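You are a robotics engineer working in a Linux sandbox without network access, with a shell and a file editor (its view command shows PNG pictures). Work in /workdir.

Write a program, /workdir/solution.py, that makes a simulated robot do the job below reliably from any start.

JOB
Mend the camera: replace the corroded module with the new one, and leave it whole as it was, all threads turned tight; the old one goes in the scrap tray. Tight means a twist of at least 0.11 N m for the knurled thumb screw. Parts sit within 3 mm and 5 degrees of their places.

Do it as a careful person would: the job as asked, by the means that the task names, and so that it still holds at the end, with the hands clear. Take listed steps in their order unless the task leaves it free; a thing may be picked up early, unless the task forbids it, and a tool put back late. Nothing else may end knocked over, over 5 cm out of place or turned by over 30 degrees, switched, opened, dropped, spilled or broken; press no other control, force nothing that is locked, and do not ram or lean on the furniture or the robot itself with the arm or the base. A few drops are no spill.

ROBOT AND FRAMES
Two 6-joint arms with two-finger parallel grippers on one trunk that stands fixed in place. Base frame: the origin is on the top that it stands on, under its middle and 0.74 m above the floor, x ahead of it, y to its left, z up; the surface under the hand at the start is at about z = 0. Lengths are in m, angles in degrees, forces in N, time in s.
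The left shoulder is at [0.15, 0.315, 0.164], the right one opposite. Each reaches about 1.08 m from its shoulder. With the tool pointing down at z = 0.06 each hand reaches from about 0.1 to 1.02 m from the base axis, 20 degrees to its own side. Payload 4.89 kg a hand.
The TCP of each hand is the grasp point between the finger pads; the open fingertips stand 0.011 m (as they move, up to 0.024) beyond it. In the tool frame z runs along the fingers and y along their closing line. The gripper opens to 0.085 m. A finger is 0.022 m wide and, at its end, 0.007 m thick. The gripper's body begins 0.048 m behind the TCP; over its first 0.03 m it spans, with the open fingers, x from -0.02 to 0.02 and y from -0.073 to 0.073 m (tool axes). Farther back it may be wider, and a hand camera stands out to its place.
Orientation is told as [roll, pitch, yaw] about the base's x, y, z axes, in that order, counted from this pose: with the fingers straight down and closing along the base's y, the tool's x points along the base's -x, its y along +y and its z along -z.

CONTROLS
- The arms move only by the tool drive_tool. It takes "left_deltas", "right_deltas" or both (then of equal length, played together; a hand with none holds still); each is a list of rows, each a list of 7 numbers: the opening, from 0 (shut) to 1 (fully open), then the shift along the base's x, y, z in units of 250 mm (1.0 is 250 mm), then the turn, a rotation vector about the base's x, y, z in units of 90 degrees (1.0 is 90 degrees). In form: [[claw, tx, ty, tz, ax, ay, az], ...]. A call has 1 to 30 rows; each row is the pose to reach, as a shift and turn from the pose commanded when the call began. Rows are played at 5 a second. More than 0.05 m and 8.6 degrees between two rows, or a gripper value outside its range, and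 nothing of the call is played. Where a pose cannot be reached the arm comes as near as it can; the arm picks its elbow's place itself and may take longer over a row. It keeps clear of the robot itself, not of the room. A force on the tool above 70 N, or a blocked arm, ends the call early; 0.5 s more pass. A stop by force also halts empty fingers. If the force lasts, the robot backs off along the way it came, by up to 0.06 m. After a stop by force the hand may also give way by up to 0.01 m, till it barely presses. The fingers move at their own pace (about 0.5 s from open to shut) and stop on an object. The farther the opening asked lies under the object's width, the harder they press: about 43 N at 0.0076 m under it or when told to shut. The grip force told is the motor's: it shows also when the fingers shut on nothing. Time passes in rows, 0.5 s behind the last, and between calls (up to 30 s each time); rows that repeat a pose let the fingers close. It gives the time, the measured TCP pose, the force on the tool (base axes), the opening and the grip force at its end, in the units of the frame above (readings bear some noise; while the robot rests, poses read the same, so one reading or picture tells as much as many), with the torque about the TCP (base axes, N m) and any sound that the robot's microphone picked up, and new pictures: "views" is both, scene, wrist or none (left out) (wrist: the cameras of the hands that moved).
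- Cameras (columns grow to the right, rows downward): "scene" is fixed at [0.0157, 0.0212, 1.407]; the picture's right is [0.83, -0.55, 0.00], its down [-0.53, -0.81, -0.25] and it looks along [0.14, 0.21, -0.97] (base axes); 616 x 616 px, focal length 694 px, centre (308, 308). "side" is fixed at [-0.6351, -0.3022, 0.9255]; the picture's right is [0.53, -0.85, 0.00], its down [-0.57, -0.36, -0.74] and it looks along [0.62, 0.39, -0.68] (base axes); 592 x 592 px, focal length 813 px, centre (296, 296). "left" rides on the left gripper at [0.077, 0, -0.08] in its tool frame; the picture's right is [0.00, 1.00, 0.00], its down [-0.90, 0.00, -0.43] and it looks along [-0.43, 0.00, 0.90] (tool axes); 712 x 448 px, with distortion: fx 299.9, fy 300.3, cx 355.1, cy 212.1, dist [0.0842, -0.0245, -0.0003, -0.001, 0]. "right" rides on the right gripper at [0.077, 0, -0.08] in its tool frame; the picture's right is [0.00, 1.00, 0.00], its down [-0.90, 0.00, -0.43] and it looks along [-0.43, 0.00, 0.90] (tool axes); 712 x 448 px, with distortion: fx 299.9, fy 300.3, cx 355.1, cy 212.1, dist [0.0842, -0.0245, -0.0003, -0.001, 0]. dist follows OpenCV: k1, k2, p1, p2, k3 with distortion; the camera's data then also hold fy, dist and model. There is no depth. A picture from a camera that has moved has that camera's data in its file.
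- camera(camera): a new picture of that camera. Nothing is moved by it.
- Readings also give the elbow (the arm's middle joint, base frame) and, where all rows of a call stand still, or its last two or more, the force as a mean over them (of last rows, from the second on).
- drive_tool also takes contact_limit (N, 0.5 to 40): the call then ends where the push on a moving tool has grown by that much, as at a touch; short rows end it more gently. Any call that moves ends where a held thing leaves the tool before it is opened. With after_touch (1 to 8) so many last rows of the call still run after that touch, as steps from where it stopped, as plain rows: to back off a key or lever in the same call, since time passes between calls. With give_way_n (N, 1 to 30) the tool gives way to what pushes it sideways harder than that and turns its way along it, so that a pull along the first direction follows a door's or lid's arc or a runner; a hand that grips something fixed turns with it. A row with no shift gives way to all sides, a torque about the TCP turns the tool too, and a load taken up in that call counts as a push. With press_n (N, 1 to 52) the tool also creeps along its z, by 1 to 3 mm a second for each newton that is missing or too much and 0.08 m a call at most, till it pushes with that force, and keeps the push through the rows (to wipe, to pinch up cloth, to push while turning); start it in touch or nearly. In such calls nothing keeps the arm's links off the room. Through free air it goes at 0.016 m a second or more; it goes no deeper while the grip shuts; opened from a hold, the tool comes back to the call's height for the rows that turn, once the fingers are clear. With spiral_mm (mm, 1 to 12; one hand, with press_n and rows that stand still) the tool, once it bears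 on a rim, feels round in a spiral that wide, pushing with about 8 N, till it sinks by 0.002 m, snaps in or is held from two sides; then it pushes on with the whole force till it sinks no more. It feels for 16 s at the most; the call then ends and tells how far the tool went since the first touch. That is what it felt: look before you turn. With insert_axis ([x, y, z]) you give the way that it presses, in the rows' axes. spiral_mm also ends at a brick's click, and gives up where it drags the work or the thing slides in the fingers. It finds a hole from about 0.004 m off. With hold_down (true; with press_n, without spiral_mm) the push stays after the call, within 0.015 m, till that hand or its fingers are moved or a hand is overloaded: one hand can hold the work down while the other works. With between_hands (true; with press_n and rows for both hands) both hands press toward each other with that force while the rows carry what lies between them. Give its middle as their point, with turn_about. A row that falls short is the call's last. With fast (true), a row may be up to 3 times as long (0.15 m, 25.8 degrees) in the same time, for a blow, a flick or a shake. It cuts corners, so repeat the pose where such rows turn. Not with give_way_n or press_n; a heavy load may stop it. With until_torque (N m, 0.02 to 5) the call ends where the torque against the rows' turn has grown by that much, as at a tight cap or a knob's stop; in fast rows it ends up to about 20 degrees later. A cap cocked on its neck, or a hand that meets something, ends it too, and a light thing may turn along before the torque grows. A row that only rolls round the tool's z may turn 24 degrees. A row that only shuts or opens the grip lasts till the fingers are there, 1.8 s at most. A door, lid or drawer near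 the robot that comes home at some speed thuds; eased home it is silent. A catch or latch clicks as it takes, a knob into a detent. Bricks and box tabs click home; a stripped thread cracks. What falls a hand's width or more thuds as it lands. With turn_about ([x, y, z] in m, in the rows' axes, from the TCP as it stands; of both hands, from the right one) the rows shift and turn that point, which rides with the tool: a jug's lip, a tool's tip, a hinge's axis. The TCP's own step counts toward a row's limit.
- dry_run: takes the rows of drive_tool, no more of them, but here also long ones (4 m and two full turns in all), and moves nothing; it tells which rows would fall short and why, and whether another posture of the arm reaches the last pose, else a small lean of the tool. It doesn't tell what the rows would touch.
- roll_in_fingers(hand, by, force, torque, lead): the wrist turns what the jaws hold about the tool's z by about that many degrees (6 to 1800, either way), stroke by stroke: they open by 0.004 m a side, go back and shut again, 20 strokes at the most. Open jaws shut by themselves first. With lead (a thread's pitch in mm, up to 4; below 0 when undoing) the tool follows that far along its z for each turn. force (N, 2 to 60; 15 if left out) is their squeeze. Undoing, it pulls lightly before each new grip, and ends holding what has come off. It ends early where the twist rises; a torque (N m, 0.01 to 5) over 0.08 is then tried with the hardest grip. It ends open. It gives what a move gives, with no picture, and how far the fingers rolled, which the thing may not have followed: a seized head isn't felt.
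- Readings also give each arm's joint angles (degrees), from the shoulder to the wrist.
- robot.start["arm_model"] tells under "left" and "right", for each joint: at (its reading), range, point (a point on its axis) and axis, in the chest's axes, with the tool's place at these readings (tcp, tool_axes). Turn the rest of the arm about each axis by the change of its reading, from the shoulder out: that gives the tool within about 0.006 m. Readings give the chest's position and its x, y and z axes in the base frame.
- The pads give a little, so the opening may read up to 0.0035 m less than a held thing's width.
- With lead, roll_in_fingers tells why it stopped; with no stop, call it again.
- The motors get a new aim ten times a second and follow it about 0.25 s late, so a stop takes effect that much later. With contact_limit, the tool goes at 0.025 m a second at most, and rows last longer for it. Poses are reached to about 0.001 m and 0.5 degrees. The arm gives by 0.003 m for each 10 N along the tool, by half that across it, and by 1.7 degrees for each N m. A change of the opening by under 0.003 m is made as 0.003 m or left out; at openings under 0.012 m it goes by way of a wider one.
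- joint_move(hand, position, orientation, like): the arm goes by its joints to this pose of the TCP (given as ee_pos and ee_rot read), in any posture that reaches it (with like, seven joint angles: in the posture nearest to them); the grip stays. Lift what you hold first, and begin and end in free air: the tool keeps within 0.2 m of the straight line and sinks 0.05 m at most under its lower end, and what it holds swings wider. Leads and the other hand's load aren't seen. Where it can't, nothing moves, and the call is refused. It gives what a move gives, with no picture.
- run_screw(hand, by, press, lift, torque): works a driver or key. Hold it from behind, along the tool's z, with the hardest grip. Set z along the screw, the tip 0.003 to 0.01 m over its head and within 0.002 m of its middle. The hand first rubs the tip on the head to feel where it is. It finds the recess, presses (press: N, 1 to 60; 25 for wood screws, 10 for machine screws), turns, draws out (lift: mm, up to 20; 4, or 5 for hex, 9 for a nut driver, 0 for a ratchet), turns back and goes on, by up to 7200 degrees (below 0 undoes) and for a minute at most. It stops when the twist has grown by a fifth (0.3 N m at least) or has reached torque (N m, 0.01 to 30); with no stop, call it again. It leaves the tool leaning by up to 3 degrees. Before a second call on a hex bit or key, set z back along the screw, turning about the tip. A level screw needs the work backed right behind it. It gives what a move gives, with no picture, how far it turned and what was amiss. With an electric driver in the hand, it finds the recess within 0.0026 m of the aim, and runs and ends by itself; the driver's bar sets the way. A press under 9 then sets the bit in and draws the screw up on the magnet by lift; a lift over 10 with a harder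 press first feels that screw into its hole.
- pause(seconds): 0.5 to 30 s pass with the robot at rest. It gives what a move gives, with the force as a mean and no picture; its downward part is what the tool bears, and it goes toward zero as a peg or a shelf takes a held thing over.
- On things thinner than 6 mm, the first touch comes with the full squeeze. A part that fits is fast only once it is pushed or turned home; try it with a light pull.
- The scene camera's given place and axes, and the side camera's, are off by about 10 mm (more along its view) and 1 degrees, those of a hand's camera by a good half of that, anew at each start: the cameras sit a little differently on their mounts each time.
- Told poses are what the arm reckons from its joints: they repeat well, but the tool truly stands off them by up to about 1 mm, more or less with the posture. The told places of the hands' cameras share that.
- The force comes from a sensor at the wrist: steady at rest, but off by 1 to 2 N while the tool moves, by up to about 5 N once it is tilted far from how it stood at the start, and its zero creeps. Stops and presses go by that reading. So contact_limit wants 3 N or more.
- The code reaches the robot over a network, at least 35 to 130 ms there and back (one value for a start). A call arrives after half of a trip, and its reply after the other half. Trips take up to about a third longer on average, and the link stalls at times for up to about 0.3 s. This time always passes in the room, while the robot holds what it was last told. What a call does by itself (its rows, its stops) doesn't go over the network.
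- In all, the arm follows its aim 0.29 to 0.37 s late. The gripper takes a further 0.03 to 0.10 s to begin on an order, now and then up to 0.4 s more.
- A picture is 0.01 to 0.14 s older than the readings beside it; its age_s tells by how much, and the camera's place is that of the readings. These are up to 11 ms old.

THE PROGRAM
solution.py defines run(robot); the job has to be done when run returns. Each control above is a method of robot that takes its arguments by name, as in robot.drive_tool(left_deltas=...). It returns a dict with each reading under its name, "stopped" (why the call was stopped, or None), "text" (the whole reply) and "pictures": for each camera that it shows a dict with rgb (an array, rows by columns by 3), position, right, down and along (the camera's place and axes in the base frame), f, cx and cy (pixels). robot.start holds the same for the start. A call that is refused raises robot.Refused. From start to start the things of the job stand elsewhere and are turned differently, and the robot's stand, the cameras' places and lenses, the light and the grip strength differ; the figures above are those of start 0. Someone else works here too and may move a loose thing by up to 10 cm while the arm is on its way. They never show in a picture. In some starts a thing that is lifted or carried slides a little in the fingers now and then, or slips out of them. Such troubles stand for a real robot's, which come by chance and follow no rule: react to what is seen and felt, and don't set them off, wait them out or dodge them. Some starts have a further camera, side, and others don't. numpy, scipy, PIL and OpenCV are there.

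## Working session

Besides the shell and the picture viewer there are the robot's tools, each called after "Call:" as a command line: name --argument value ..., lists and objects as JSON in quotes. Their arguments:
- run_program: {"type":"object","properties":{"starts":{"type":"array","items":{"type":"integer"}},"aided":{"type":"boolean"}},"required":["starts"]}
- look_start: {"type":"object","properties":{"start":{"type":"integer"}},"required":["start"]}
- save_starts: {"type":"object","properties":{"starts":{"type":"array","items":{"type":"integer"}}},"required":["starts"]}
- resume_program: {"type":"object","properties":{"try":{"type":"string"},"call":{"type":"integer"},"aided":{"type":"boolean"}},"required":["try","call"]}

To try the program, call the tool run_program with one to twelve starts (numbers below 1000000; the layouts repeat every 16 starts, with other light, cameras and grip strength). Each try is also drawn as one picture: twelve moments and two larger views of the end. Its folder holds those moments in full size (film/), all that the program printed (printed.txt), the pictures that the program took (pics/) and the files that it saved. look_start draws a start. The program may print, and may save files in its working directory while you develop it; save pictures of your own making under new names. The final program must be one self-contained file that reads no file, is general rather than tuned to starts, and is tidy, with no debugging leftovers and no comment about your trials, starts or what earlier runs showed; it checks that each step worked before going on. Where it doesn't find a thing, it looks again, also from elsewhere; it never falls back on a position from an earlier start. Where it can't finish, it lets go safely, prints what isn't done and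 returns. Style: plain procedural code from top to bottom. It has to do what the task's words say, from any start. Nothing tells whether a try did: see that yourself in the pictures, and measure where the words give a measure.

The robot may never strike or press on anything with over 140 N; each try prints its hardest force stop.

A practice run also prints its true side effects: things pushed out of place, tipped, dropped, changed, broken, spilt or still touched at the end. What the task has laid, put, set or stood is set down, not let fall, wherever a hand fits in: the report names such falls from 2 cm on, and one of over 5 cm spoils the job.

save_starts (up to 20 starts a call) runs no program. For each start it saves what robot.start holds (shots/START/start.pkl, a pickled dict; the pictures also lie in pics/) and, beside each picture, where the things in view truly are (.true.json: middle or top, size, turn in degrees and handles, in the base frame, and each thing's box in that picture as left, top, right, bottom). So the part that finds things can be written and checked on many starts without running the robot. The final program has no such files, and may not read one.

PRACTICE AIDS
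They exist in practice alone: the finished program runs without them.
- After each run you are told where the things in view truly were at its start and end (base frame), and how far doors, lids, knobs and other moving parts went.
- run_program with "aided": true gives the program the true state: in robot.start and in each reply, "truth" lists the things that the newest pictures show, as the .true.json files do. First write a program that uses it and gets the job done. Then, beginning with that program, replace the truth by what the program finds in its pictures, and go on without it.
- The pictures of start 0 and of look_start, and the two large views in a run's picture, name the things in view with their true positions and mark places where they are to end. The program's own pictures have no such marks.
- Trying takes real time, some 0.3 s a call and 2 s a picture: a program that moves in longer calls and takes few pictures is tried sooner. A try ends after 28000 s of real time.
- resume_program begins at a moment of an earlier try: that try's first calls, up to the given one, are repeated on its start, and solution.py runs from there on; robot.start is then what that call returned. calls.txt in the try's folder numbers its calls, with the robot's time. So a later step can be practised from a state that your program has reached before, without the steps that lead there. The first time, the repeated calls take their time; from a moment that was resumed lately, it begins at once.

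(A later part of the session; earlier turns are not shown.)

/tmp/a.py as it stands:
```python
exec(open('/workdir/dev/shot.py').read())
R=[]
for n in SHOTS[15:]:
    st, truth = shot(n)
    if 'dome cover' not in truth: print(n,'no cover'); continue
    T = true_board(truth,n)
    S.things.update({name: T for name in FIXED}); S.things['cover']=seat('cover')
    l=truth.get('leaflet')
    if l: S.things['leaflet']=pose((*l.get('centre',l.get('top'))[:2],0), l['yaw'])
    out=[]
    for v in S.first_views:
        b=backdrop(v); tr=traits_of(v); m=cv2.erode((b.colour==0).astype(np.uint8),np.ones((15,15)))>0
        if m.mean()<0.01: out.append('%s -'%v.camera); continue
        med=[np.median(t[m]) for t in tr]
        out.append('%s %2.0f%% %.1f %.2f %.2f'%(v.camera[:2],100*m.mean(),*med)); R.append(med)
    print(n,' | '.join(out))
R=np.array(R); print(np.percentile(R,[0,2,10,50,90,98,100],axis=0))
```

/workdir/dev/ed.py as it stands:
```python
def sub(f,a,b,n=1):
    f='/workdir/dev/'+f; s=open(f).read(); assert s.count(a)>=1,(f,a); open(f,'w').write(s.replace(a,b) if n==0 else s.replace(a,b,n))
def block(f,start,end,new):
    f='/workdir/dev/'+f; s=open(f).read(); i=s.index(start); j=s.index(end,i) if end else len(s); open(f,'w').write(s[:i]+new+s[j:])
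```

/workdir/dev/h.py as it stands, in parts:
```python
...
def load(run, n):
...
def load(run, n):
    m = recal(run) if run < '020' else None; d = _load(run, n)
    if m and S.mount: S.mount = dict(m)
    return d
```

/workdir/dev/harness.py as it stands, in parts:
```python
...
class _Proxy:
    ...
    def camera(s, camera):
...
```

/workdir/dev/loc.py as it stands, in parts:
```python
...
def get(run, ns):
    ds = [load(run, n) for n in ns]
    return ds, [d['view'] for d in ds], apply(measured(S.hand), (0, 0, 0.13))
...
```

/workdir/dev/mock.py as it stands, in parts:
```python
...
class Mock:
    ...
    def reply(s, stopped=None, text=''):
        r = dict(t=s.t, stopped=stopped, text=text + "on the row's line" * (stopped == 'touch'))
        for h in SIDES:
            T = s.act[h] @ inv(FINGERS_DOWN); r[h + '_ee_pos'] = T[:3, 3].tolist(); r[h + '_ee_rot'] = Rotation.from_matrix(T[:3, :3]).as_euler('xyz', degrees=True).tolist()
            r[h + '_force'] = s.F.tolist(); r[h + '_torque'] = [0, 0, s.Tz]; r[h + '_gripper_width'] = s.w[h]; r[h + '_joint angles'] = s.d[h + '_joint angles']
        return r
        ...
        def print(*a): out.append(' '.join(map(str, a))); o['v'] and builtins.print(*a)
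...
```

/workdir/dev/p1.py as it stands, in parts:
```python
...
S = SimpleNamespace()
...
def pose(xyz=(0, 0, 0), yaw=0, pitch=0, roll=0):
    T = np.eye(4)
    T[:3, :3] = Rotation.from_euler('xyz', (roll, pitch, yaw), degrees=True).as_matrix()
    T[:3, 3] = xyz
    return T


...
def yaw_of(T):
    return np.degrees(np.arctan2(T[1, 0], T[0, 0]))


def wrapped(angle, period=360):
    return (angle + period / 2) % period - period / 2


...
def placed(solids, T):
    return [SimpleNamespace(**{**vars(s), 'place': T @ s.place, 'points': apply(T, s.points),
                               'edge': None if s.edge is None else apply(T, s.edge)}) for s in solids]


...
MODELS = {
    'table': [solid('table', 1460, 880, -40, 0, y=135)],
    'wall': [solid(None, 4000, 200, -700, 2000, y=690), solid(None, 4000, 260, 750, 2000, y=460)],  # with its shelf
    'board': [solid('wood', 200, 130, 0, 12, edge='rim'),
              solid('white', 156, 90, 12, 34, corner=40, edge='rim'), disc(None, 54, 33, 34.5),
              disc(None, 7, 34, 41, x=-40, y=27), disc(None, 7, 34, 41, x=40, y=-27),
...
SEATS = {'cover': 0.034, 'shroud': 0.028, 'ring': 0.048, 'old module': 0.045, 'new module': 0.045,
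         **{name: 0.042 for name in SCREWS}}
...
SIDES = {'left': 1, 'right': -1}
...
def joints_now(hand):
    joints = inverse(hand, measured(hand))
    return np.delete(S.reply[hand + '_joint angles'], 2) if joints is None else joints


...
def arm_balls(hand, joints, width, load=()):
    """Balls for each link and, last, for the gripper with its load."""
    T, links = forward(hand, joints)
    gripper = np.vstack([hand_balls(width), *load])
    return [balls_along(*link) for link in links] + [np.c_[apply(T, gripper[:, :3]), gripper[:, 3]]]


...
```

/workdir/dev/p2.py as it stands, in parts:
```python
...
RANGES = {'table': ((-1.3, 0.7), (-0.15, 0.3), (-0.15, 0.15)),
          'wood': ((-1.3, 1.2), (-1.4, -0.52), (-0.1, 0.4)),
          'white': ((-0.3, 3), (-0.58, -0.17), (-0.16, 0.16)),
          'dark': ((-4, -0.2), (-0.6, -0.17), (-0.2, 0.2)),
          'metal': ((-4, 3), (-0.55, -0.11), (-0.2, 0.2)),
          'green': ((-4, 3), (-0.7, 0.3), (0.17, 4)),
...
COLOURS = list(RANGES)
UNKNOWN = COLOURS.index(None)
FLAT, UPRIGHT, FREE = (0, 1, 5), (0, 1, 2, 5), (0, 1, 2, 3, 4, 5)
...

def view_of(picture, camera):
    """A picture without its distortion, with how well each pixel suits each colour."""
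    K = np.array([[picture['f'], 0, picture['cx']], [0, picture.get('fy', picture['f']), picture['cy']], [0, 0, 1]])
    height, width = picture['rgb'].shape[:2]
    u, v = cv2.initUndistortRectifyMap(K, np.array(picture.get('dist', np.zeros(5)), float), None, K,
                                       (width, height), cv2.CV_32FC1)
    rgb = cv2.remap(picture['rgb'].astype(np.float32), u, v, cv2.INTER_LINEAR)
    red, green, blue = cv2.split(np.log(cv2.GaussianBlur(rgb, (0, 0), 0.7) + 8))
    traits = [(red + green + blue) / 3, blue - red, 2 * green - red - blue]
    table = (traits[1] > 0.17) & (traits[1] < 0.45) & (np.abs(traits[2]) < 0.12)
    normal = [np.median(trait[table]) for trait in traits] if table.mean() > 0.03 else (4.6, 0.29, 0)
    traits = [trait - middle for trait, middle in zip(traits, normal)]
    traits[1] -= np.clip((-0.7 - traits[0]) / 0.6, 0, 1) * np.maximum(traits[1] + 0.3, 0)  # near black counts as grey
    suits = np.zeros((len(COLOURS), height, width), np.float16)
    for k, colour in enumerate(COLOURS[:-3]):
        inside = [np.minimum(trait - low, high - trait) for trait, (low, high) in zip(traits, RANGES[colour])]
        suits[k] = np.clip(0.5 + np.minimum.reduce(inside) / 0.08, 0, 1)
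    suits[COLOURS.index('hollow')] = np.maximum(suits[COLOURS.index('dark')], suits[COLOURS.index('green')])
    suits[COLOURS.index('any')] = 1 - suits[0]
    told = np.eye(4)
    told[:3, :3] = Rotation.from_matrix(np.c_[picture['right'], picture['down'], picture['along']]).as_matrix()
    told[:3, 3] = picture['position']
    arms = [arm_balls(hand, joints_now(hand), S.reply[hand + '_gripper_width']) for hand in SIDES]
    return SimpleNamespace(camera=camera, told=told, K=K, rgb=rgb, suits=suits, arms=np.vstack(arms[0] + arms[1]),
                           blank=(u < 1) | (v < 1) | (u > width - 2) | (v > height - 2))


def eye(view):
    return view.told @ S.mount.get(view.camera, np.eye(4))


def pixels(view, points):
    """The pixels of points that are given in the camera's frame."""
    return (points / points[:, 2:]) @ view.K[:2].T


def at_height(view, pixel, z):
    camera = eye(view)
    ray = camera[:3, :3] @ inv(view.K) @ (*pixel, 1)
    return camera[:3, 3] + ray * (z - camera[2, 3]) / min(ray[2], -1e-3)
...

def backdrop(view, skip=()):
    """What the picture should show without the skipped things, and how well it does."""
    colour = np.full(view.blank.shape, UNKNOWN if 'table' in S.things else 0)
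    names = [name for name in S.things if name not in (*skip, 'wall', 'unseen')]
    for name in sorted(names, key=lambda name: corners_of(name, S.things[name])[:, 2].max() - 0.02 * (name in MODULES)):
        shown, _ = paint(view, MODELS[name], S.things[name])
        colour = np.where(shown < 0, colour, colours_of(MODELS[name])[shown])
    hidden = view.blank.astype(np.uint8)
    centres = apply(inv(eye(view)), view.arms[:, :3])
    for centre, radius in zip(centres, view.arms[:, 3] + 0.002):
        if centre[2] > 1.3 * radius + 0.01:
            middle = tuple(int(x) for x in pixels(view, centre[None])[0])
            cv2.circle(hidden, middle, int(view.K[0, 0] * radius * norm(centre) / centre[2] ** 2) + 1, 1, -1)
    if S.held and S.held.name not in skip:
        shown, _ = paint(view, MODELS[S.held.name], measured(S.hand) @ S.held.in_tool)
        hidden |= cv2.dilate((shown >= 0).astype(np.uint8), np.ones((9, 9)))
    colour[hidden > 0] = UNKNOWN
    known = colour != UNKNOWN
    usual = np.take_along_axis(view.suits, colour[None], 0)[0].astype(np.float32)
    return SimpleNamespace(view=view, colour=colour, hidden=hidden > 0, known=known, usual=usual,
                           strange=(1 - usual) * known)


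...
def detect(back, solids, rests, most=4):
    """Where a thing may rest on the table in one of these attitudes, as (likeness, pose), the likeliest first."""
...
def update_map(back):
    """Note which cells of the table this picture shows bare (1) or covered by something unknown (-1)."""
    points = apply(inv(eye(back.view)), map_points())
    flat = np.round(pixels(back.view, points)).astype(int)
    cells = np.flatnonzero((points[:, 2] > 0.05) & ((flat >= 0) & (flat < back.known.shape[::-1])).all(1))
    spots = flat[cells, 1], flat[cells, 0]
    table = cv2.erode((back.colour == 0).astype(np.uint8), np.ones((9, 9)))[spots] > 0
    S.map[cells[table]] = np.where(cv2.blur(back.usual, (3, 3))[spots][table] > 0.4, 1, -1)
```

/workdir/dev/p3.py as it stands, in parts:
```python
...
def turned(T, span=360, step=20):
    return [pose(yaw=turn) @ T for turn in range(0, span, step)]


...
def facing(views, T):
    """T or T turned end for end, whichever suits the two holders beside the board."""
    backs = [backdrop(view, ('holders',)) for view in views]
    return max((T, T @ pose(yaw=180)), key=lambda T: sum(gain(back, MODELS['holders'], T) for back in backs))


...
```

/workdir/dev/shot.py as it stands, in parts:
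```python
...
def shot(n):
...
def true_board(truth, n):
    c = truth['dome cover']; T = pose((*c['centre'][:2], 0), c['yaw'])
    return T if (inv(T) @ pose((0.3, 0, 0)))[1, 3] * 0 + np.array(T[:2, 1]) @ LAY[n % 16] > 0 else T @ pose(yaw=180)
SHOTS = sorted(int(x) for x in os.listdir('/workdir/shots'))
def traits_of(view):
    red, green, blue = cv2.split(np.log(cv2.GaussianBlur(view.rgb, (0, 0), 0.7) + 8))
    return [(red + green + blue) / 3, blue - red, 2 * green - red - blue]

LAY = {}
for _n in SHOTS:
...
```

```bash
cd /workdir; python3 - <<'E'
import json,glob
for n in (15,111,127):
  for f in glob.glob('/workdir/shots/%d/pics/*.true.json'%n):
    j=json.load(open(f)); j=j if isinstance(j,list) else j['things']
    print(n,f[-20:],[(t['name'],t.get('centre',t.get('top')),t.get('yaw')) for t in j])
E
sed -n 1,60p dev/mock.py
```

```text
15 s/000_side.true.json [('infrared lamp ring', [0.032, -0.15, 0.053], 90.0), ('lens shroud', [0.032, -0.15, 0.046], 90.0), ('dome cover', [0.032, -0.15, 0.062], 90.0), ('new module', [-0.063, 0.101, 0.015], 125.0), ('knurled thumb screw', [0.032, -0.212, 0.043], 90.0), ('knurled thumb screw', [0.032, -0.088, 0.043], 90.0), ('corroded module', [0.032, -0.15, 0.045], 90.0), ('scrap', [0.206, -0.02, 0.004], 63.0), ('scrap tray', [0.206, -0.02, 0.013], 63.0)]
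15 /000_scene.true.json [('infrared lamp ring', [0.032, -0.15, 0.053], 90.0), ('lens shroud', [0.032, -0.15, 0.046], 90.0), ('dome cover', [0.032, -0.15, 0.062], 90.0), ('new module', [-0.063, 0.101, 0.015], 125.0), ('knurled thumb screw', [0.032, -0.212, 0.043], 90.0), ('knurled thumb screw', [0.032, -0.088, 0.043], 90.0), ('corroded module', [0.032, -0.15, 0.045], 90.0), ('scrap', [0.206, -0.02, 0.004], 63.0), ('scrap tray', [0.206, -0.02, 0.013], 63.0)]
15 /000_right.true.json [('infrared lamp ring', [0.032, -0.15, 0.053], 90.0), ('lens shroud', [0.032, -0.15, 0.046], 90.0), ('dome cover', [0.032, -0.15, 0.062], 90.0), ('new module', [-0.063, 0.101, 0.015], 125.0), ('knurled thumb screw', [0.032, -0.212, 0.043], 90.0), ('knurled thumb screw', [0.032, -0.088, 0.043], 90.0), ('corroded module', [0.032, -0.15, 0.045], 90.0), ('scrap', [0.206, -0.02, 0.004], 63.0), ('scrap tray', [0.206, -0.02, 0.013], 63.0)]
15 s/000_left.true.json [('infrared lamp ring', [0.032, -0.15, 0.053], 90.0), ('lens shroud', [0.032, -0.15, 0.046], 90.0), ('dome cover', [0.032, -0.15, 0.062], 90.0), ('new module', [-0.063, 0.101, 0.015], 125.0), ('knurled thumb screw', [0.032, -0.212, 0.043], 90.0), ('knurled thumb screw', [0.032, -0.088, 0.043], 90.0), ('corroded module', [0.032, -0.15, 0.045], 90.0), ('scrap', [0.206, -0.02, 0.004], 63.0), ('scrap tray', [0.206, -0.02, 0.013], 63.0)]
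111 s/000_side.true.json [('infrared lamp ring', [0.032, -0.15, 0.053], 90.0), ('lens shroud', [0.032, -0.15, 0.046], 90.0), ('dome cover', [0.032, -0.15, 0.062], 90.0), ('new module', [-0.063, 0.101, 0.015], 125.0), ('knurled thumb screw', [0.032, -0.212, 0.043], 90.0), ('knurled thumb screw', [0.032, -0.088, 0.043], 90.0), ('corroded module', [0.032, -0.15, 0.045], 90.0), ('scrap', [0.206, -0.02, 0.004], 63.0), ('scrap tray', [0.206, -0.02, 0.013], 63.0)]
111 /000_scene.true.json [('infrared lamp ring', [0.032, -0.15, 0.053], 90.0), ('lens shroud', [0.032, -0.15, 0.046], 90.0), ('dome cover', [0.032, -0.15, 0.062], 90.0), ('new module', [-0.063, 0.101, 0.015], 125.0), ('knurled thumb screw', [0.032, -0.212, 0.043], 90.0), ('knurled thumb screw', [0.032, -0.088, 0.043], 90.0), ('corroded module', [0.032, -0.15, 0.045], 90.0), ('scrap', [0.206, -0.02, 0.004], 63.0), ('scrap tray', [0.206, -0.02, 0.013], 63.0)]
111 /000_right.true.json [('infrared lamp ring', [0.032, -0.15, 0.053], 90.0), ('lens shroud', [0.032, -0.15, 0.046], 90.0), ('dome cover', [0.032, -0.15, 0.062], 90.0), ('new module', [-0.063, 0.101, 0.015], 125.0), ('knurled thumb screw', [0.032, -0.212, 0.043], 90.0), ('knurled thumb screw', [0.032, -0.088, 0.043], 90.0), ('corroded module', [0.032, -0.15, 0.045], 90.0), ('scrap', [0.206, -0.02, 0.004], 63.0), ('scrap tray', [0.206, -0.02, 0.013], 63.0)]
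111 s/000_left.true.json [('infrared lamp ring', [0.032, -0.15, 0.053], 90.0), ('lens shroud', [0.032, -0.15, 0.046], 90.0), ('dome cover', [0.032, -0.15, 0.062], 90.0), ('new module', [-0.063, 0.101, 0.015], 125.0), ('knurled thumb screw', [0.032, -0.212, 0.043], 90.0), ('knurled thumb screw', [0.032, -0.088, 0.043], 90.0), ('corroded module', [0.032, -0.15, 0.045], 90.0), ('scrap', [0.206, -0.02, 0.004], 63.0), ('scrap tray', [0.206, -0.02, 0.013], 63.0)]
127 s/000_side.true.json [('infrared lamp ring', [0.032, -0.15, 0.053], 90.0), ('lens shroud', [0.032, -0.15, 0.046], 90.0), ('dome cover', [0.032, -0.15, 0.062], 90.0), ('new module', [-0.063, 0.101, 0.015], 125.0), ('knurled thumb screw', [0.032, -0.212, 0.043], 90.0), ('knurled thumb screw', [0.032, -0.088, 0.043], 90.0), ('corroded module', [0.032, -0.15, 0.045], 90.0), ('scrap', [0.206, -0.02, 0.004], 63.0), ('scrap tray', [0.206, -0.02, 0.013], 63.0)]
127 /000_scene.true.json [('infrared lamp ring', [0.032, -0.15, 0.053], 90.0), ('lens shroud', [0.032, -0.15, 0.046], 90.0), ('dome cover', [0.032, -0.15, 0.062], 90.0), ('new module', [-0.063, 0.101, 0.015], 125.0), ('knurled thumb screw', [0.032, -0.212, 0.043], 90.0), ('knurled thumb screw', [0.032, -0.088, 0.043], 90.0), ('corroded module', [0.032, -0.15, 0.045], 90.0), ('scrap', [0.206, -0.02, 0.004], 63.0), ('scrap tray', [0.206, -0.02, 0.013], 63.0)]
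127 /000_right.true.json [('infrared lamp ring', [0.032, -0.15, 0.053], 90.0), ('lens shroud', [0.032, -0.15, 0.046], 90.0), ('dome cover', [0.032, -0.15, 0.062], 90.0), ('new module', [-0.063, 0.101, 0.015], 125.0), ('knurled thumb screw', [0.032, -0.212, 0.043], 90.0), ('knurled thumb screw', [0.032, -0.088, 0.043], 90.0), ('corroded module', [0.032, -0.15, 0.045], 90.0), ('scrap', [0.206, -0.02, 0.004], 63.0), ('scrap tray', [0.206, -0.02, 0.013], 63.0)]
127 s/000_left.true.json [('infrared lamp ring', [0.032, -0.15, 0.053], 90.0), ('lens shroud', [0.032, -0.15, 0.046], 90.0), ('dome cover', [0.032, -0.15, 0.062], 90.0), ('new module', [-0.063, 0.101, 0.015], 125.0), ('knurled thumb screw', [0.032, -0.212, 0.043], 90.0), ('knurled thumb screw', [0.032, -0.088, 0.043], 90.0), ('corroded module', [0.032, -0.15, 0.045], 90.0), ('scrap', [0.206, -0.02, 0.004], 63.0), ('scrap tray', [0.206, -0.02, 0.013], 63.0)]
"""A kinematic stand-in for the robot, to try the program's logic offline.  mock.py START.. [slip=K] [move=K] [seed=N] [-v]"""
import sys, pickle, json, time, traceback
SRC = ''.join(open('/workdir/dev/p%d.py' % k).read() for k in (1, 2, 3))
exec(SRC)
np.set_printoptions(precision=3, suppress=True, linewidth=200)
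RGB = {'table': (85, 105, 128), 'wood': (190, 150, 90), 'white': (190, 188, 180), 'dark': (42, 42, 40), 'metal': (160, 160, 160), 'steel': (150, 150, 148), 'green': (20, 75, 35), 'red': (160, 45, 45), 'rust': (110, 70, 35), 'any': (170, 165, 150), 'hollow': (16, 16, 15), None: (120, 120, 122)}
def layout(s):
    d = pickle.load(open('/workdir/shots/%d/start.pkl' % s, 'rb')); T = {}
    for c in d['pictures']:
        for t in json.load(open('/workdir/shots/%d/pics/000_%s.true.json' % (s, c)))['things']: T[t['name']] = t
    T.setdefault('leaflet', dict(centre=[-0.31, -0.02, 0], yaw=105))
    return d, T
class Refused(Exception): pass
class Mock:
    Refused = Refused
    def __init__(s, n, o):
        d, T = layout(n); s.d, s.o, s.rng = d, o, np.random.default_rng(o.get('seed', 0) + n)
        flat = lambda t, z=0: pose((*t.get('centre', t.get('top'))[:2], z), t['yaw'])
        B = flat(T['dome cover']); s.B = B
        if (inv(B) @ flat(T['leaflet']))[1, 3] < 0: B = s.B = B @ pose(yaw=180)
        s.W = {k: B for k in ('table', 'board', 'holders', 'wall')}
        s.W.update({k: B @ pose((SCREWS.get(k, 0), 0, z)) for k, z in SEATS.items()})
        s.W.update({'tray': flat(T['scrap']), 'leaflet': flat(T['leaflet']), 'new module': flat(T['new module'], 0.015) @ pose(pitch=90), 'stand': np.eye(4)})
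        if o.get('flip'): s.W['new module'] = s.W['new module'] @ pose(yaw=90)
        s.cmd = {h: pose(d[h + '_ee_pos'], *d[h + '_ee_rot'][::-1]) @ FINGERS_DOWN for h in SIDES}
        s.act = dict(s.cmd); s.w = {h: OPEN for h in SIDES}; s.held = None; s.und = {x: 0.0 for x in SCREWS}
        s.t = 0; s.calls = 0; s.F = np.zeros(3); s.Tz = 0; s.screw = None; s.picks = 0; s.warn = {}; s.plug = True; s.carried = 0; s.looks = 0
        s.start = dict(d); s.start['pictures'] = {c: d['pictures'][c] for c in d['pictures'] if c in ('scene', 'side')}
    def note(s, *a):
        if s.o.get('v'): print('    [mock]', *a)
    def reply(s, stopped=None, text=''):
        r = dict(t=s.t, stopped=stopped, text=text + "on the row's line" * (stopped == 'touch'))
        for h in SIDES:
            T = s.act[h] @ inv(FINGERS_DOWN); r[h + '_ee_pos'] = T[:3, 3].tolist(); r[h + '_ee_rot'] = Rotation.from_matrix(T[:3, :3]).as_euler('xyz', degrees=True).tolist()
            r[h + '_force'] = s.F.tolist(); r[h + '_torque'] = [0, 0, s.Tz]; r[h + '_gripper_width'] = s.w[h]; r[h + '_joint angles'] = s.d[h + '_joint angles']
        return r
    def floor(s, name, T):
        p = (inv(s.B) @ T)[:3, 3]; low = corners_of(name, T)[:, 2].min() - T[2, 3]
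        if name in SCREWS and T[2, 2] > 0.99:
            if np.hypot(p[0] - SCREWS[name], p[1]) < 0.002: return 0.042 + PITCH * max(s.und[name], 0) / 360
            if np.hypot(p[0] + 0.21 - 0.025 * np.sign(SCREWS[name]), p[1] + 0.033) < 0.002: return 0.018
        if np.hypot(*p[:2]) < 0.004 and T[2, 2] > 0.99:
            if name in MODULES and abs(wrapped(yaw_of(T) - yaw_of(s.B), 180)) > 8: return SEATS[name] + 0.008
            return SEATS[name]
        if abs(p[0]) < 0.1 and abs(p[1]) < 0.065: return 0.066 - low
        q = (inv(s.W['tray']) @ T)[:3, 3]
        for k in ('cover', 'shroud', 'ring', 'new module', 'old module'):
            if k != name and norm((s.W[k] - T)[:2, 3]) < 0.03: return corners_of(k, s.W[k])[:, 2].max() - low
        return (0.004 if abs(q[0]) < 0.05 and abs(q[1]) < 0.035 else 0.025 if abs(q[0]) < 0.08 and abs(q[1]) < 0.065 else 0) - low
    def rest(s, name):
        T = s.W[name]; fall = T[2, 3] - s.floor(name, T); s.W[name] = nudged(T, -fall * UP)
        if fall > 0.02: s.warn['fall ' + name] = round(fall, 3)
    def spot(s, name, T, r):
        for _ in range(300):
            a = s.rng.uniform(0, 6.28); N = nudged(T, np.array([np.cos(a), np.sin(a), 0]) * s.rng.uniform(0.2, 1) * r * (1 + _ / 50), UP * s.rng.uniform(-1, 1) * s.o.get('turn', 0))
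            N[2, 3] -= corners_of(name, N)[:, 2].min()
            P = corners_of(name, N) * (1, 1, 0) + 0.004 * UP
            if s.dist(np.c_[P, np.zeros(len(P))], (name, 'table')).min() > 0.012 and abs((inv(s.B) @ N)[1, 3] - 0.1) < 0.36: return N
        return T
    def dist(s, balls, skip):
```

```bash
cd /workdir; sed -i 's/^LAY = {}/LAY = {15: np.array([-0.34, 0.13])}/' dev/shot.py; python3 /tmp/a.py
```

```text
15 sc 39% 4.7 0.34 -0.07 | right - | left - | si 29% 4.8 0.35 -0.02
88 sc 41% 4.6 0.30 -0.02 | ri 47% 4.8 0.57 0.04 | le 24% 4.5 0.32 -0.05 | si 37% 4.7 0.32 -0.03
100 sc 37% 4.6 0.37 0.03 | ri 49% 4.7 0.33 0.00 | le 22% 4.5 0.33 0.01 | si 32% 4.6 0.33 0.02
101 sc 42% 4.8 0.24 0.04 | ri 46% 5.0 0.42 0.07 | le 23% 4.7 0.27 0.00 | si 36% 4.9 0.26 -0.01
102 sc 42% 4.7 0.25 -0.02 | ri 30% 4.7 0.31 0.00 | le 28% 4.8 0.32 -0.03 | si 21% 4.8 0.31 -0.01
103 sc 45% 4.7 0.30 -0.01 | ri 48% 4.7 0.35 -0.01 | le 17% 4.5 0.31 -0.00 | si 28% 4.8 0.36 0.02
104 sc 38% 4.7 0.29 0.03 | ri 47% 4.9 0.35 0.01 | le 24% 4.6 0.35 0.01 | si 34% 4.8 0.38 0.05
105 sc 43% 4.8 0.30 0.01 | ri 42% 4.9 0.35 0.01 | le 25% 4.6 0.32 -0.00 | si 19% 4.8 0.34 -0.00
106 sc 46% 4.8 0.20 0.03 | ri 30% 4.7 0.27 0.01 | le 25% 4.5 0.27 0.02 | si 19% 4.8 0.25 0.02
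107 sc 31% 4.7 0.24 -0.02 | ri 30% 4.8 0.26 -0.03 | le 31% 4.8 0.32 -0.01 | si 18% 4.7 0.29 -0.02
108 sc 29% 4.7 0.32 0.00 | ri 21% 5.0 0.30 0.01 | le 49% 5.0 0.34 0.02 | si 23% 5.0 0.37 -0.00
109 sc 40% 4.7 0.28 -0.02 | ri 18% 4.7 0.19 -0.05 | le 48% 4.9 0.22 -0.03 | si 19% 4.8 0.26 -0.04
110 sc 40% 4.8 0.18 -0.05 | ri 46% 5.0 0.33 -0.00 | le 18% 4.6 0.12 -0.08 | si 34% 4.6 0.34 -0.02
111 sc 39% 4.7 0.33 -0.02 | right - | le 14% 4.8 0.31 -0.03 | si 24% 4.7 0.25 -0.00
112 sc 28% 4.7 0.29 -0.02 | ri 22% 4.9 0.23 0.01 | le 36% 4.9 0.32 0.00 | si 23% 4.8 0.30 0.00
113 sc 41% 4.7 0.41 0.01 | ri 40% 4.7 0.25 -0.03 | le 24% 4.8 0.32 -0.02 | si 34% 4.7 0.29 -0.04
114 sc 38% 4.8 0.30 0.01 | ri 41% 4.8 0.32 -0.01 | le 33% 4.9 0.36 0.04 | si 24% 4.6 0.35 0.02
115 sc 39% 4.6 0.27 0.02 | ri 29% 4.6 0.29 0.05 | le 29% 4.7 0.35 0.04 | si 18% 4.7 0.36 0.03
116 sc 39% 4.7 0.24 -0.01 | ri 30% 4.8 0.32 -0.01 | le 14% 4.7 0.27 -0.02 | si 19% 4.6 0.33 0.00
117 sc 48% 4.8 0.26 0.02 | ri 30% 4.7 0.35 0.03 | le 19% 4.6 0.19 0.01 | si 39% 4.8 0.29 0.04
118 sc 45% 4.8 0.28 -0.00 | ri 43% 4.7 0.24 -0.00 | le 29% 4.6 0.30 0.01 | si 35% 4.7 0.34 0.00
119 sc 40% 4.8 0.35 0.04 | ri 30% 4.7 0.33 0.01 | le 28% 4.6 0.30 0.03 | si 18% 4.6 0.35 0.04
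120 sc 42% 4.9 0.25 -0.01 | ri 47% 4.9 0.37 0.01 | le 21% 4.7 0.37 -0.04 | si 36% 5.0 0.38 0.03
121 sc 44% 4.6 0.27 -0.01 | ri 49% 4.7 0.27 -0.04 | le 15% 4.4 0.30 -0.02 | si 25% 4.6 0.26 -0.03
122 sc 43% 4.8 0.29 -0.01 | ri 47% 5.2 0.35 0.00 | le 35% 4.7 0.26 -0.03 | si 24% 4.9 0.20 -0.07
123 sc 32% 4.7 0.31 -0.00 | ri 32% 4.7 0.30 0.01 | le 36% 4.8 0.26 0.02 | si 28% 4.6 0.32 -0.01
124 sc 42% 4.8 0.20 -0.04 | ri 20% 5.1 0.23 -0.01 | le 28% 5.2 0.31 -0.00 | si 23% 4.8 0.27 -0.00
125 sc 36% 4.7 0.27 -0.01 | ri 18% 4.8 0.14 -0.00 | le 40% 4.9 0.21 -0.05 | si 18% 4.6 0.24 -0.03
126 sc 34% 4.8 0.34 -0.01 | ri 48% 4.8 0.41 0.01 | le 18% 4.6 0.36 -0.01 | si 32% 4.7 0.35 -0.02
127 sc 30% 4.8 0.29 0.02 | right - | le 14% 4.9 0.31 0.03 | si 34% 4.9 0.37 0.05
128 sc 40% 4.6 0.32 -0.02 | ri 21% 4.6 0.30 -0.02 | le 46% 4.8 0.32 0.00 | si 26% 4.6 0.37 -0.01
129 sc 44% 4.7 0.33 0.00 | ri 41% 4.7 0.34 0.01 | le 19% 4.6 0.33 0.00 | si 31% 4.5 0.35 0.02
131 sc 46% 4.6 0.29 0.00 | ri 49% 4.9 0.31 0.00 | le 27% 4.7 0.29 0.04 | si 27% 4.8 0.31 0.03
132 sc 38% 4.9 0.26 -0.00 | ri 43% 5.0 0.39 -0.00 | le 15% 4.9 0.36 0.00 | si 33% 4.9 0.38 0.03
133 sc 33% 4.6 0.26 0.02 | ri 41% 4.9 0.30 -0.01 | le 20% 4.6 0.32 0.00 | si 25% 4.7 0.33 -0.01
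134 sc 29% 4.6 0.19 -0.01 | ri 43% 4.8 0.34 -0.01 | le 15% 4.7 0.25 -0.02 | si 35% 4.8 0.26 -0.01
135 sc 34% 4.7 0.22 0.02 | ri 30% 4.7 0.26 0.01 | le 28% 4.8 0.29 -0.00 | si 23% 4.7 0.28 0.02
136 sc 40% 4.7 0.33 0.00 | ri 47% 4.9 0.34 0.00 | le 18% 4.6 0.28 -0.02 | si 34% 4.7 0.28 -0.01
137 sc 40% 4.8 0.24 0.02 | ri 40% 4.9 0.27 0.02 | le 29% 4.8 0.27 0.03 | si 30% 4.9 0.23 0.03
138 sc 30% 4.6 0.32 0.02 | ri 48% 4.7 0.32 0.03 | le 34% 4.5 0.29 0.04 | si 29% 4.7 0.30 0.03
139 sc 29% 4.8 0.20 -0.00 | ri 30% 4.8 0.30 0.01 | le 35% 4.8 0.23 0.00 | si 17% 4.9 0.28 0.02
140 sc 38% 4.6 0.29 0.01 | ri 20% 4.8 0.24 -0.01 | le 29% 4.7 0.36 0.03 | si 26% 4.7 0.28 0.01
141 sc 43% 4.9 0.29 -0.01 | ri 25% 4.5 0.28 0.01 | le 39% 4.8 0.28 0.04 | si 18% 4.6 0.37 0.01
142 sc 34% 4.6 0.27 -0.02 | ri 48% 4.9 0.32 0.01 | le 19% 4.7 0.35 -0.00 | si 35% 4.7 0.31 -0.00
143 sc 38% 4.6 0.31 -0.01 | ri  2% 4.9 0.30 -0.01 | le 14% 4.8 0.29 -0.02 | si 30% 4.7 0.32 -0.02
144 sc 45% 4.7 0.36 -0.02 | ri 20% 4.9 0.31 -0.02 | le 49% 4.8 0.29 -0.02 | si 30% 4.8 0.36 -0.03
145 sc 39% 4.9 0.25 0.01 | ri 38% 4.8 0.30 0.04 | le 23% 4.7 0.30 -0.03 | si 28% 4.7 0.27 0.02
146 sc 15% 4.7 0.34 0.01 | ri 38% 4.7 0.37 0.01 | le 38% 4.8 0.29 0.01 | si 26% 4.8 0.32 0.01
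147 sc 44% 4.6 0.27 0.00 | ri 30% 4.6 0.26 0.02 | le 34% 4.7 0.25 0.03 | si 18% 4.8 0.30 0.03
148 sc 42% 4.7 0.31 -0.03 | ri 43% 4.8 0.33 -0.02 | le 16% 4.7 0.39 -0.01 | si 37% 4.7 0.34 -0.03
149 sc 37% 4.7 0.35 0.02 | ri 48% 4.6 0.26 0.01 | le 15% 4.7 0.26 0.02 | si 33% 4.6 0.25 0.00
150 sc 41% 4.7 0.29 -0.04 | ri 45% 4.8 0.39 -0.03 | le 30% 5.1 0.37 -0.03 | si 35% 4.7 0.44 -0.01
151 sc 36% 4.7 0.32 -0.03 | ri 44% 4.8 0.26 -0.05 | le 29% 4.7 0.30 -0.03 | si 30% 4.8 0.39 -0.00
152 sc 44% 5.0 0.35 0.00 | ri 44% 5.0 0.42 0.02 | le 14% 4.8 0.28 -0.03 | si 34% 5.0 0.40 -0.01
153 sc 41% 4.7 0.21 -0.02 | ri 51% 4.8 0.30 -0.00 | le 17% 4.6 0.29 -0.01 | si 32% 4.7 0.25 -0.01
154 sc 42% 4.8 0.29 -0.03 | ri 55% 4.8 0.32 -0.01 | le 34% 4.6 0.38 -0.02 | si 27% 4.7 0.20 -0.05
155 sc 40% 4.6 0.20 -0.03 | ri 30% 4.8 0.39 0.03 | le 25% 4.8 0.31 -0.03 | si 22% 4.6 0.35 -0.01
156 sc 40% 4.8 0.18 -0.04 | ri 32% 4.7 0.30 -0.00 | le 29% 4.7 0.32 -0.01 | si 22% 4.7 0.38 -0.00
157 sc 39% 4.7 0.23 0.03 | ri 18% 4.7 0.18 0.03 | le 28% 4.8 0.28 0.04 | si 21% 4.8 0.26 0.03
158 sc 37% 4.8 0.25 0.02 | ri 48% 4.8 0.29 0.05 | le 19% 4.7 0.32 0.03 | si 34% 4.7 0.25 0.03
[[ 4.449  0.118 -0.082]
 [ 4.509  0.186 -0.052]
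 [ 4.605  0.236 -0.03 ]
 [ 4.731  0.301 -0.001]
 [ 4.91   0.367  0.033]
 [ 5.042  0.408  0.045]
 [ 5.207  0.569  0.069]]
```

```bash
cd /workdir; cp dev/p1.py bak/p1_039.py; cp dev/p2.py bak/p2_039.py; cp dev/p3.py bak/p3_039.py; cat dev/ed.py; cat > /tmp/a.py <<'E'
exec(open('/workdir/dev/shot.py').read())
import random
def old(tr):
    table = (tr[1] > 0.17) & (tr[1] < 0.45) & (np.abs(tr[2]) < 0.12)
    return [np.median(t[table]) for t in tr] if table.mean() > 0.03 else (4.6, 0.29, 0)
def new(tr, m):
    m = m & (tr[0] > 3.6)
    if m.mean() < 0.01: return (0,0,0)
    blue = np.percentile(tr[1][m], 85)
    for _ in range(2):
        table = m & (np.abs(tr[1] - blue) < 0.12)
        normal = [np.median(t[table]) for t in tr]; blue = normal[1]
    return normal
for run in sorted(glob.glob('/workdir/runs/037_*'))+['/workdir/runs/039_start88']:
    run=run.split('/')[-1]; R=[]
    fs=sorted(glob.glob('/workdir/runs/%s/v*.pkl'%run))
    for f in fs[::3]:
        d=load(run,int(f[-7:-4])); v=d['view']; b=backdrop(v); tr=traits_of(v); m=b.colour==0
        R.append((m.mean(),*old(tr),*new(tr,m),int(f[-7:-4])))
    R=np.array(R)
    print(run,'share min %.2f'%R[:,0].min(),'new b %.2f..%.2f blue %.2f..%.2f'%(R[:,4].min(),R[:,4].max(),R[:,5].min(),R[:,5].max()),'new-old',np.round((R[:,4:7]-R[:,1:4]).min(0),2),np.round((R[:,4:7]-R[:,1:4]).max(0),2))
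E
python3 /tmp/a.py
```

```text
def sub(f,a,b,n=1):
    f='/workdir/dev/'+f; s=open(f).read(); assert s.count(a)>=1,(f,a); open(f,'w').write(s.replace(a,b) if n==0 else s.replace(a,b,n))
def block(f,start,end,new):
    f='/workdir/dev/'+f; s=open(f).read(); i=s.index(start); j=s.index(end,i) if end else len(s); open(f,'w').write(s[:i]+new+s[j:])
037_start71 share min 0.23 new b 4.70..4.92 blue 0.24..0.29 new-old [-0.02 -0.01 -0.  ] [0.02 0.   0.  ]
037_start72 share min 0.22 new b 4.60..4.80 blue 0.25..0.29 new-old [-0.01 -0.01 -0.  ] [0.06 0.01 0.  ]
037_start73 share min 0.22 new b 4.61..4.96 blue 0.22..0.30 new-old [-0.04 -0.01 -0.  ] [0.03 0.01 0.  ]
037_start74 share min 0.16 new b 4.87..5.21 blue 0.28..0.32 new-old [-0.05 -0.01 -0.  ] [0.05 0.01 0.  ]
037_start75 share min 0.20 new b 4.59..4.97 blue 0.21..0.29 new-old [-0.03 -0.01 -0.  ] [0.04 0.01 0.  ]
037_start76 share min 0.26 new b 4.61..4.83 blue 0.30..0.35 new-old [-0.03 -0.   -0.  ] [0.04 0.01 0.  ]
037_start77 share min 0.24 new b 4.49..4.83 blue 0.21..0.26 new-old [-0.04 -0.01 -0.  ] [0.06 0.   0.  ]
037_start78 share min 0.15 new b 4.66..4.99 blue 0.31..0.37 new-old [-0.01 -0.01 -0.  ] [0.06 0.01 0.  ]
037_start79 share min 0.14 new b 4.61..5.01 blue 0.21..0.28 new-old [-0.03 -0.   -0.  ] [0.07 0.01 0.  ]
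037_start80 share min 0.21 new b 4.80..5.09 blue 0.27..0.32 new-old [-0.01 -0.   -0.  ] [0.03 0.01 0.  ]
037_start81 share min 0.21 new b 4.70..5.01 blue 0.31..0.35 new-old [-0.01 -0.01 -0.  ] [0.1  0.02 0.  ]
037_start82 share min 0.17 new b 4.74..4.97 blue 0.26..0.36 new-old [-0.01 -0.01 -0.  ] [0.18 0.02 0.01]
039_start88 share min 0.40 new b 4.59..4.92 blue 0.30..0.57 new-old [-0.01 -0.   -0.02] [0.94 0.36 0.  ]
```

```bash
cd /workdir; cat > /tmp/e.py <<'E'
exec(open('/workdir/dev/ed.py').read())
block('p2.py','def view_of(picture, camera):','def eye(view):','''def view_of(picture, camera):
    """A picture without its distortion, with how well each pixel suits each colour."""
    K = np.array([[picture['f'], 0, picture['cx']], [0, picture.get('fy', picture['f']), picture['cy']], [0, 0, 1]])
    height, width = picture['rgb'].shape[:2]
    u, v = cv2.initUndistortRectifyMap(K, np.array(picture.get('dist', np.zeros(5)), float), None, K,
                                       (width, height), cv2.CV_32FC1)
    told = np.eye(4)
    told[:3, :3] = Rotation.from_matrix(np.c_[picture['right'], picture['down'], picture['along']]).as_matrix()
    told[:3, 3] = picture['position']
    arms = [arm_balls(hand, joints_now(hand), S.reply[hand + '_gripper_width']) for hand in SIDES]
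    view = SimpleNamespace(camera=camera, told=told, K=K, arms=np.vstack(arms[0] + arms[1]),
                           rgb=cv2.remap(picture['rgb'].astype(np.float32), u, v, cv2.INTER_LINEAR),
                           blank=(u < 1) | (v < 1) | (u > width - 2) | (v > height - 2))
    traits = traits_of(view)
    view.suits = np.zeros((len(COLOURS), height, width), np.float16)
    for k, colour in enumerate(COLOURS[:-3]):
        inside = [np.minimum(trait - low, high - trait) for trait, (low, high) in zip(traits, RANGES[colour])]
        view.suits[k] = np.clip(0.5 + np.minimum.reduce(inside) / 0.08, 0, 1)
    view.suits[COLOURS.index('hollow')] = view.suits[[COLOURS.index('dark'), COLOURS.index('green')]].max(0)
    view.suits[COLOURS.index('any')] = 1 - view.suits[TABLE]
    return view


def traits_of(view):
    """Each pixel's brightness, blueness and greenness, counted from those of the table, the bluest large area."""
    red, green, blue = cv2.split(np.log(cv2.GaussianBlur(view.rgb, (0, 0), 0.7) + 8))
    traits = np.array([(red + green + blue) / 3, blue - red, 2 * green - red - blue])
    samples = traits[:, (expected(view)[0] == TABLE) & (traits[0] > 3.6)]
    normal = np.array([4.7, 0.3, 0])
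    if samples.shape[1] > 3000:
        normal[1] = np.percentile(samples[1], 85, method='nearest')
        for _ in range(2):
            normal = np.median(samples[:, np.abs(samples[1] - normal[1]) < 0.13], axis=1)
    traits -= normal[:, None, None]
    traits[1] -= np.clip((-0.7 - traits[0]) / 0.6, 0, 1) * np.maximum(traits[1] + 0.3, 0)  # near black counts as grey
    return traits


''')
sub('p2.py',"UNKNOWN = COLOURS.index(None)","TABLE, UNKNOWN = COLOURS.index('table'), COLOURS.index(None)")
sub('p2.py','''def backdrop(view, skip=()):
    """What the picture should show without the skipped things, and how well it does."""
    colour = np.full(view.blank.shape, UNKNOWN if 'table' in S.things else 0)''','''def expected(view, skip=()):
    """The colour that each pixel should have without the skipped things, and where the arms hide them."""
    colour = np.full(view.blank.shape, UNKNOWN if 'table' in S.things else TABLE)''')
sub('p2.py','''    colour[hidden > 0] = UNKNOWN
    known = colour != UNKNOWN
''','''    return np.where(hidden > 0, UNKNOWN, colour), hidden > 0


def backdrop(view, skip=()):
    """What the picture should show without the skipped things, and how well it does."""
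    colour, hidden = expected(view, skip)
    known = colour != UNKNOWN
''')
sub('p2.py',"hidden=hidden > 0, known","hidden=hidden, known")
sub('p2.py',"(back.colour == 0)","(back.colour == TABLE)")
E
python3 /tmp/e.py; python3 -c "import numpy; print(numpy.__version__)"; sed -i '/^def traits_of/,/return \[(red/d' dev/shot.py; cat > dev/guess.py <<'E'
exec(open('/workdir/dev/shot.py').read())
solids = MODELS['board'] + placed(MODELS['cover'], pose((0, 0, SEATS['cover'])))
for n in [int(a) for a in sys.argv[1:]] or SHOTS:
    st, truth = shot(n); B = true_board(truth, n); out = []; best = None
    for v in S.first_views:
        f = detect(backdrop(v), solids, turned(np.eye(4), 180, 30))
        if f: out.append('%s %.2f%s' % (v.camera[:2], f[0][0], '' if norm((f[0][1] - B)[:2, 3]) < 0.05 else '!'))
        else: out.append('%s  -  ' % v.camera[:2])
        if f and (best is None or f[0][0] > best[0]): best = (*f[0], v.camera)
    T = facing(S.first_views, best[1]); S.first_views = [v for v in S.first_views if v.camera != 'side']
    print(n, n % 16, ' '.join(out), 'err %.0f mm %.0f deg' % (1000 * norm((T - B)[:2, 3]), wrapped(yaw_of(T) - yaw_of(B))), flush=True)
E
(python3 dev/guess.py $(seq 0 15) 88 $(seq 100 120) > /tmp/g1.txt &  python3 dev/guess.py $(seq 121 129) $(seq 131 158) > /tmp/g2.txt; wait); cat /tmp/g1.txt /tmp/g2.txt | sort -k2,2n -k1,1n
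```

```text
2.3.5
0 0 sc 0.89 ri 0.17! le -0.05! si 0.81 err 4 mm 0 deg
112 0 sc 0.88 ri 0.43! le 0.27! si 0.90 err 28 mm -0 deg
128 0 sc 0.85 ri 0.00! le 0.32! si 0.89 err 5 mm 0 deg
144 0 sc 0.91 ri 0.33! le 0.34! si 0.87 err 26 mm 1 deg
1 1 sc 0.90 ri 0.52! le 0.62 si 0.93 err 15 mm 1 deg
113 1 sc 0.77 ri 0.49 le -0.02! si 0.90 err 15 mm -0 deg
129 1 sc 0.92 ri 0.51! le 0.58! si 0.80 err 12 mm 1 deg
145 1 sc 0.90 ri 0.54! le -0.03! si 0.79 err 23 mm 0 deg
2 2 sc 0.89 ri  -   le 0.35! si 0.95 err 2 mm -1 deg
114 2 sc 0.88 ri 0.33! le -0.34! si -0.31! err 16 mm -1 deg
146 2 sc 0.93 ri 0.29! le 0.39! si 0.90 err 16 mm -0 deg
3 3 sc 0.90 ri 0.56! le 0.52! si 0.94 err 12 mm -1 deg
115 3 sc 0.91 ri 0.43! le 0.10! si 0.93 err 4 mm -0 deg
131 3 sc 0.91 ri 0.58! le 0.47 si 0.50! err 9 mm 0 deg
147 3 sc 0.88 ri 0.42! le 0.07! si 0.96 err 15 mm 0 deg
4 4 sc 0.89 ri 0.41! le 0.54 si 0.91 err 14 mm 1 deg
100 4 sc 0.91 ri 0.33! le 0.55! si 0.82 err 8 mm 0 deg
116 4 sc 0.88 ri 0.48! le -0.18! si 0.85 err 9 mm -0 deg
132 4 sc 0.89 ri 0.46! le -0.25! si 0.84 err 19 mm 0 deg
148 4 sc 0.88 ri 0.57! le -0.25! si 0.87 err 7 mm 0 deg
5 5 sc 0.92 ri 0.94 le 0.42 si 0.90 err 6 mm -0 deg
101 5 sc 0.86 ri 0.00! le -0.06! si 0.94 err 5 mm 1 deg
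117 5 sc 0.90 ri -0.33! le 0.74 si 0.93 err 9 mm 0 deg
133 5 sc 0.94 ri 0.13! le 0.84 si 0.92 err 2 mm 1 deg
149 5 sc 0.90 ri 0.41! le -0.37! si 0.91 err 13 mm -1 deg
6 6 sc 0.95 ri 0.52 le -0.04! si 0.94 err 9 mm -1 deg
102 6 sc 0.85 ri 0.41 le 0.06! si 0.94 err 12 mm -0 deg
118 6 sc 0.88 ri 0.45! le 0.11! si 0.96 err 9 mm 1 deg
134 6 sc 0.92 ri 0.79 le 0.79 si 0.95 err 15 mm -0 deg
150 6 sc 0.85 ri 0.40! le 0.12! si 0.96 err 10 mm -0 deg
7 7 sc 0.89 ri 0.53! le -0.42! si 0.96 err 12 mm 1 deg
103 7 sc 0.87 ri 0.32! le -0.43! si 0.91 err 4 mm -1 deg
119 7 sc 0.90 ri 0.26! le 0.55 si 0.90 err 8 mm 1 deg
135 7 sc 0.93 ri 0.00! le 0.59 si 0.91 err 12 mm 0 deg
151 7 sc 0.89 ri 0.37! le 0.55 si 0.95 err 1 mm -0 deg
8 8 sc 0.90 ri 0.43! le -0.31! si 0.94 err 10 mm 1 deg
88 8 sc 0.90 ri 0.41! le 0.44! si 0.96 err 16 mm 0 deg
104 8 sc 0.92! ri 0.42! le 0.52! si 0.93 err 18 mm -0 deg
120 8 sc 0.96 ri 0.41! le -0.29! si 0.96 err 20 mm 1 deg
136 8 sc 0.96 ri 0.43! le -0.26! si 0.93 err 22 mm 0 deg
152 8 sc 0.92 ri 0.51! le -0.32! si 0.95 err 9 mm -0 deg
9 9 sc 0.93 ri -0.14! le 0.11! si 0.86 err 13 mm -0 deg
105 9 sc 0.93 ri 0.28! le -0.02! si 0.89 err 26 mm 0 deg
121 9 sc 0.91 ri 0.41! le 0.52 si 0.85 err 14 mm 0 deg
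137 9 sc 0.91 ri 0.38! le 0.14! si 0.92 err 22 mm 0 deg
153 9 sc 0.92 ri 0.41! le 0.52 si 0.90 err 15 mm 0 deg
10 10 sc 0.92 ri 0.41! le 0.55 si 0.93 err 25 mm -0 deg
106 10 sc 0.88 ri 0.56! le 0.52 si 0.90 err 9 mm 1 deg
122 10 sc 0.85 ri 0.32! le -0.05! si 0.66 err 24 mm -0 deg
138 10 sc 0.94 ri 0.41! le 0.52! si 0.94 err 7 mm 1 deg
154 10 sc 0.92 ri 0.41! le 0.53! si 0.75 err 9 mm 0 deg
11 11 sc 0.88 ri  -   le 0.38! si 0.93 err 3 mm 1 deg
107 11 sc 0.87 ri 0.63 le 0.28! si 0.84 err 10 mm -1 deg
123 11 sc 0.89 ri 0.55 le 0.48 si 0.90 err 9 mm 0 deg
139 11 sc 0.91 ri 0.57 le 0.28! si 0.77 err 13 mm -1 deg
155 11 sc 0.84 ri 0.58 le 0.42! si 0.91 err 14 mm 1 deg
12 12 sc 0.93 ri  -   le 0.32! si 0.93 err 12 mm 1 deg
108 12 sc 0.93 ri  -   le 0.37! si 0.67 err 22 mm -1 deg
124 12 sc 0.87 ri  -   le 0.49! si 0.90 err 21 mm 0 deg
140 12 sc 0.79 ri  -   le 0.13! si 0.91 err 7 mm -1 deg
156 12 sc 0.94 ri 0.50 le 0.48 si 0.87 err 14 mm -0 deg
13 13 sc 0.95 ri 0.53 le 0.39! si 0.87 err 23 mm 1 deg
109 13 sc 0.90 ri 0.61 le 0.43! si 0.72 err 9 mm -1 deg
125 13 sc 0.90 ri 0.55 le 0.33! si 0.74 err 16 mm -0 deg
141 13 sc 0.93 ri 0.08! le 0.27! si 0.78 err 14 mm 0 deg
157 13 sc 0.94 ri 0.53 le 0.53! si 0.89 err 16 mm -0 deg
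14 14 sc 0.88 ri 0.44! le 0.41 si 0.81 err 14 mm 1 deg
110 14 sc 0.86 ri 0.49! le -0.48! si 0.82 err 16 mm 0 deg
126 14 sc 0.86 ri 0.38! le 0.40! si 0.83 err 2 mm -1 deg
142 14 sc 0.92 ri 0.46! le 0.43! si 0.86 err 7 mm 1 deg
158 14 sc 0.94 ri 0.43! le 0.40 si 0.87 err 18 mm -0 deg
15 15 sc 0.91 ri  -   le  -   si 0.24 err 17 mm -1 deg
111 15 sc 0.87 ri  -   le  -   si 0.72 err 13 mm -1 deg
127 15 sc 0.85 ri -0.18! le  -   si 0.86 err 10 mm 1 deg
143 15 sc 0.86 ri -0.44! le -0.29! si 0.81 err 30 mm -0 deg
```

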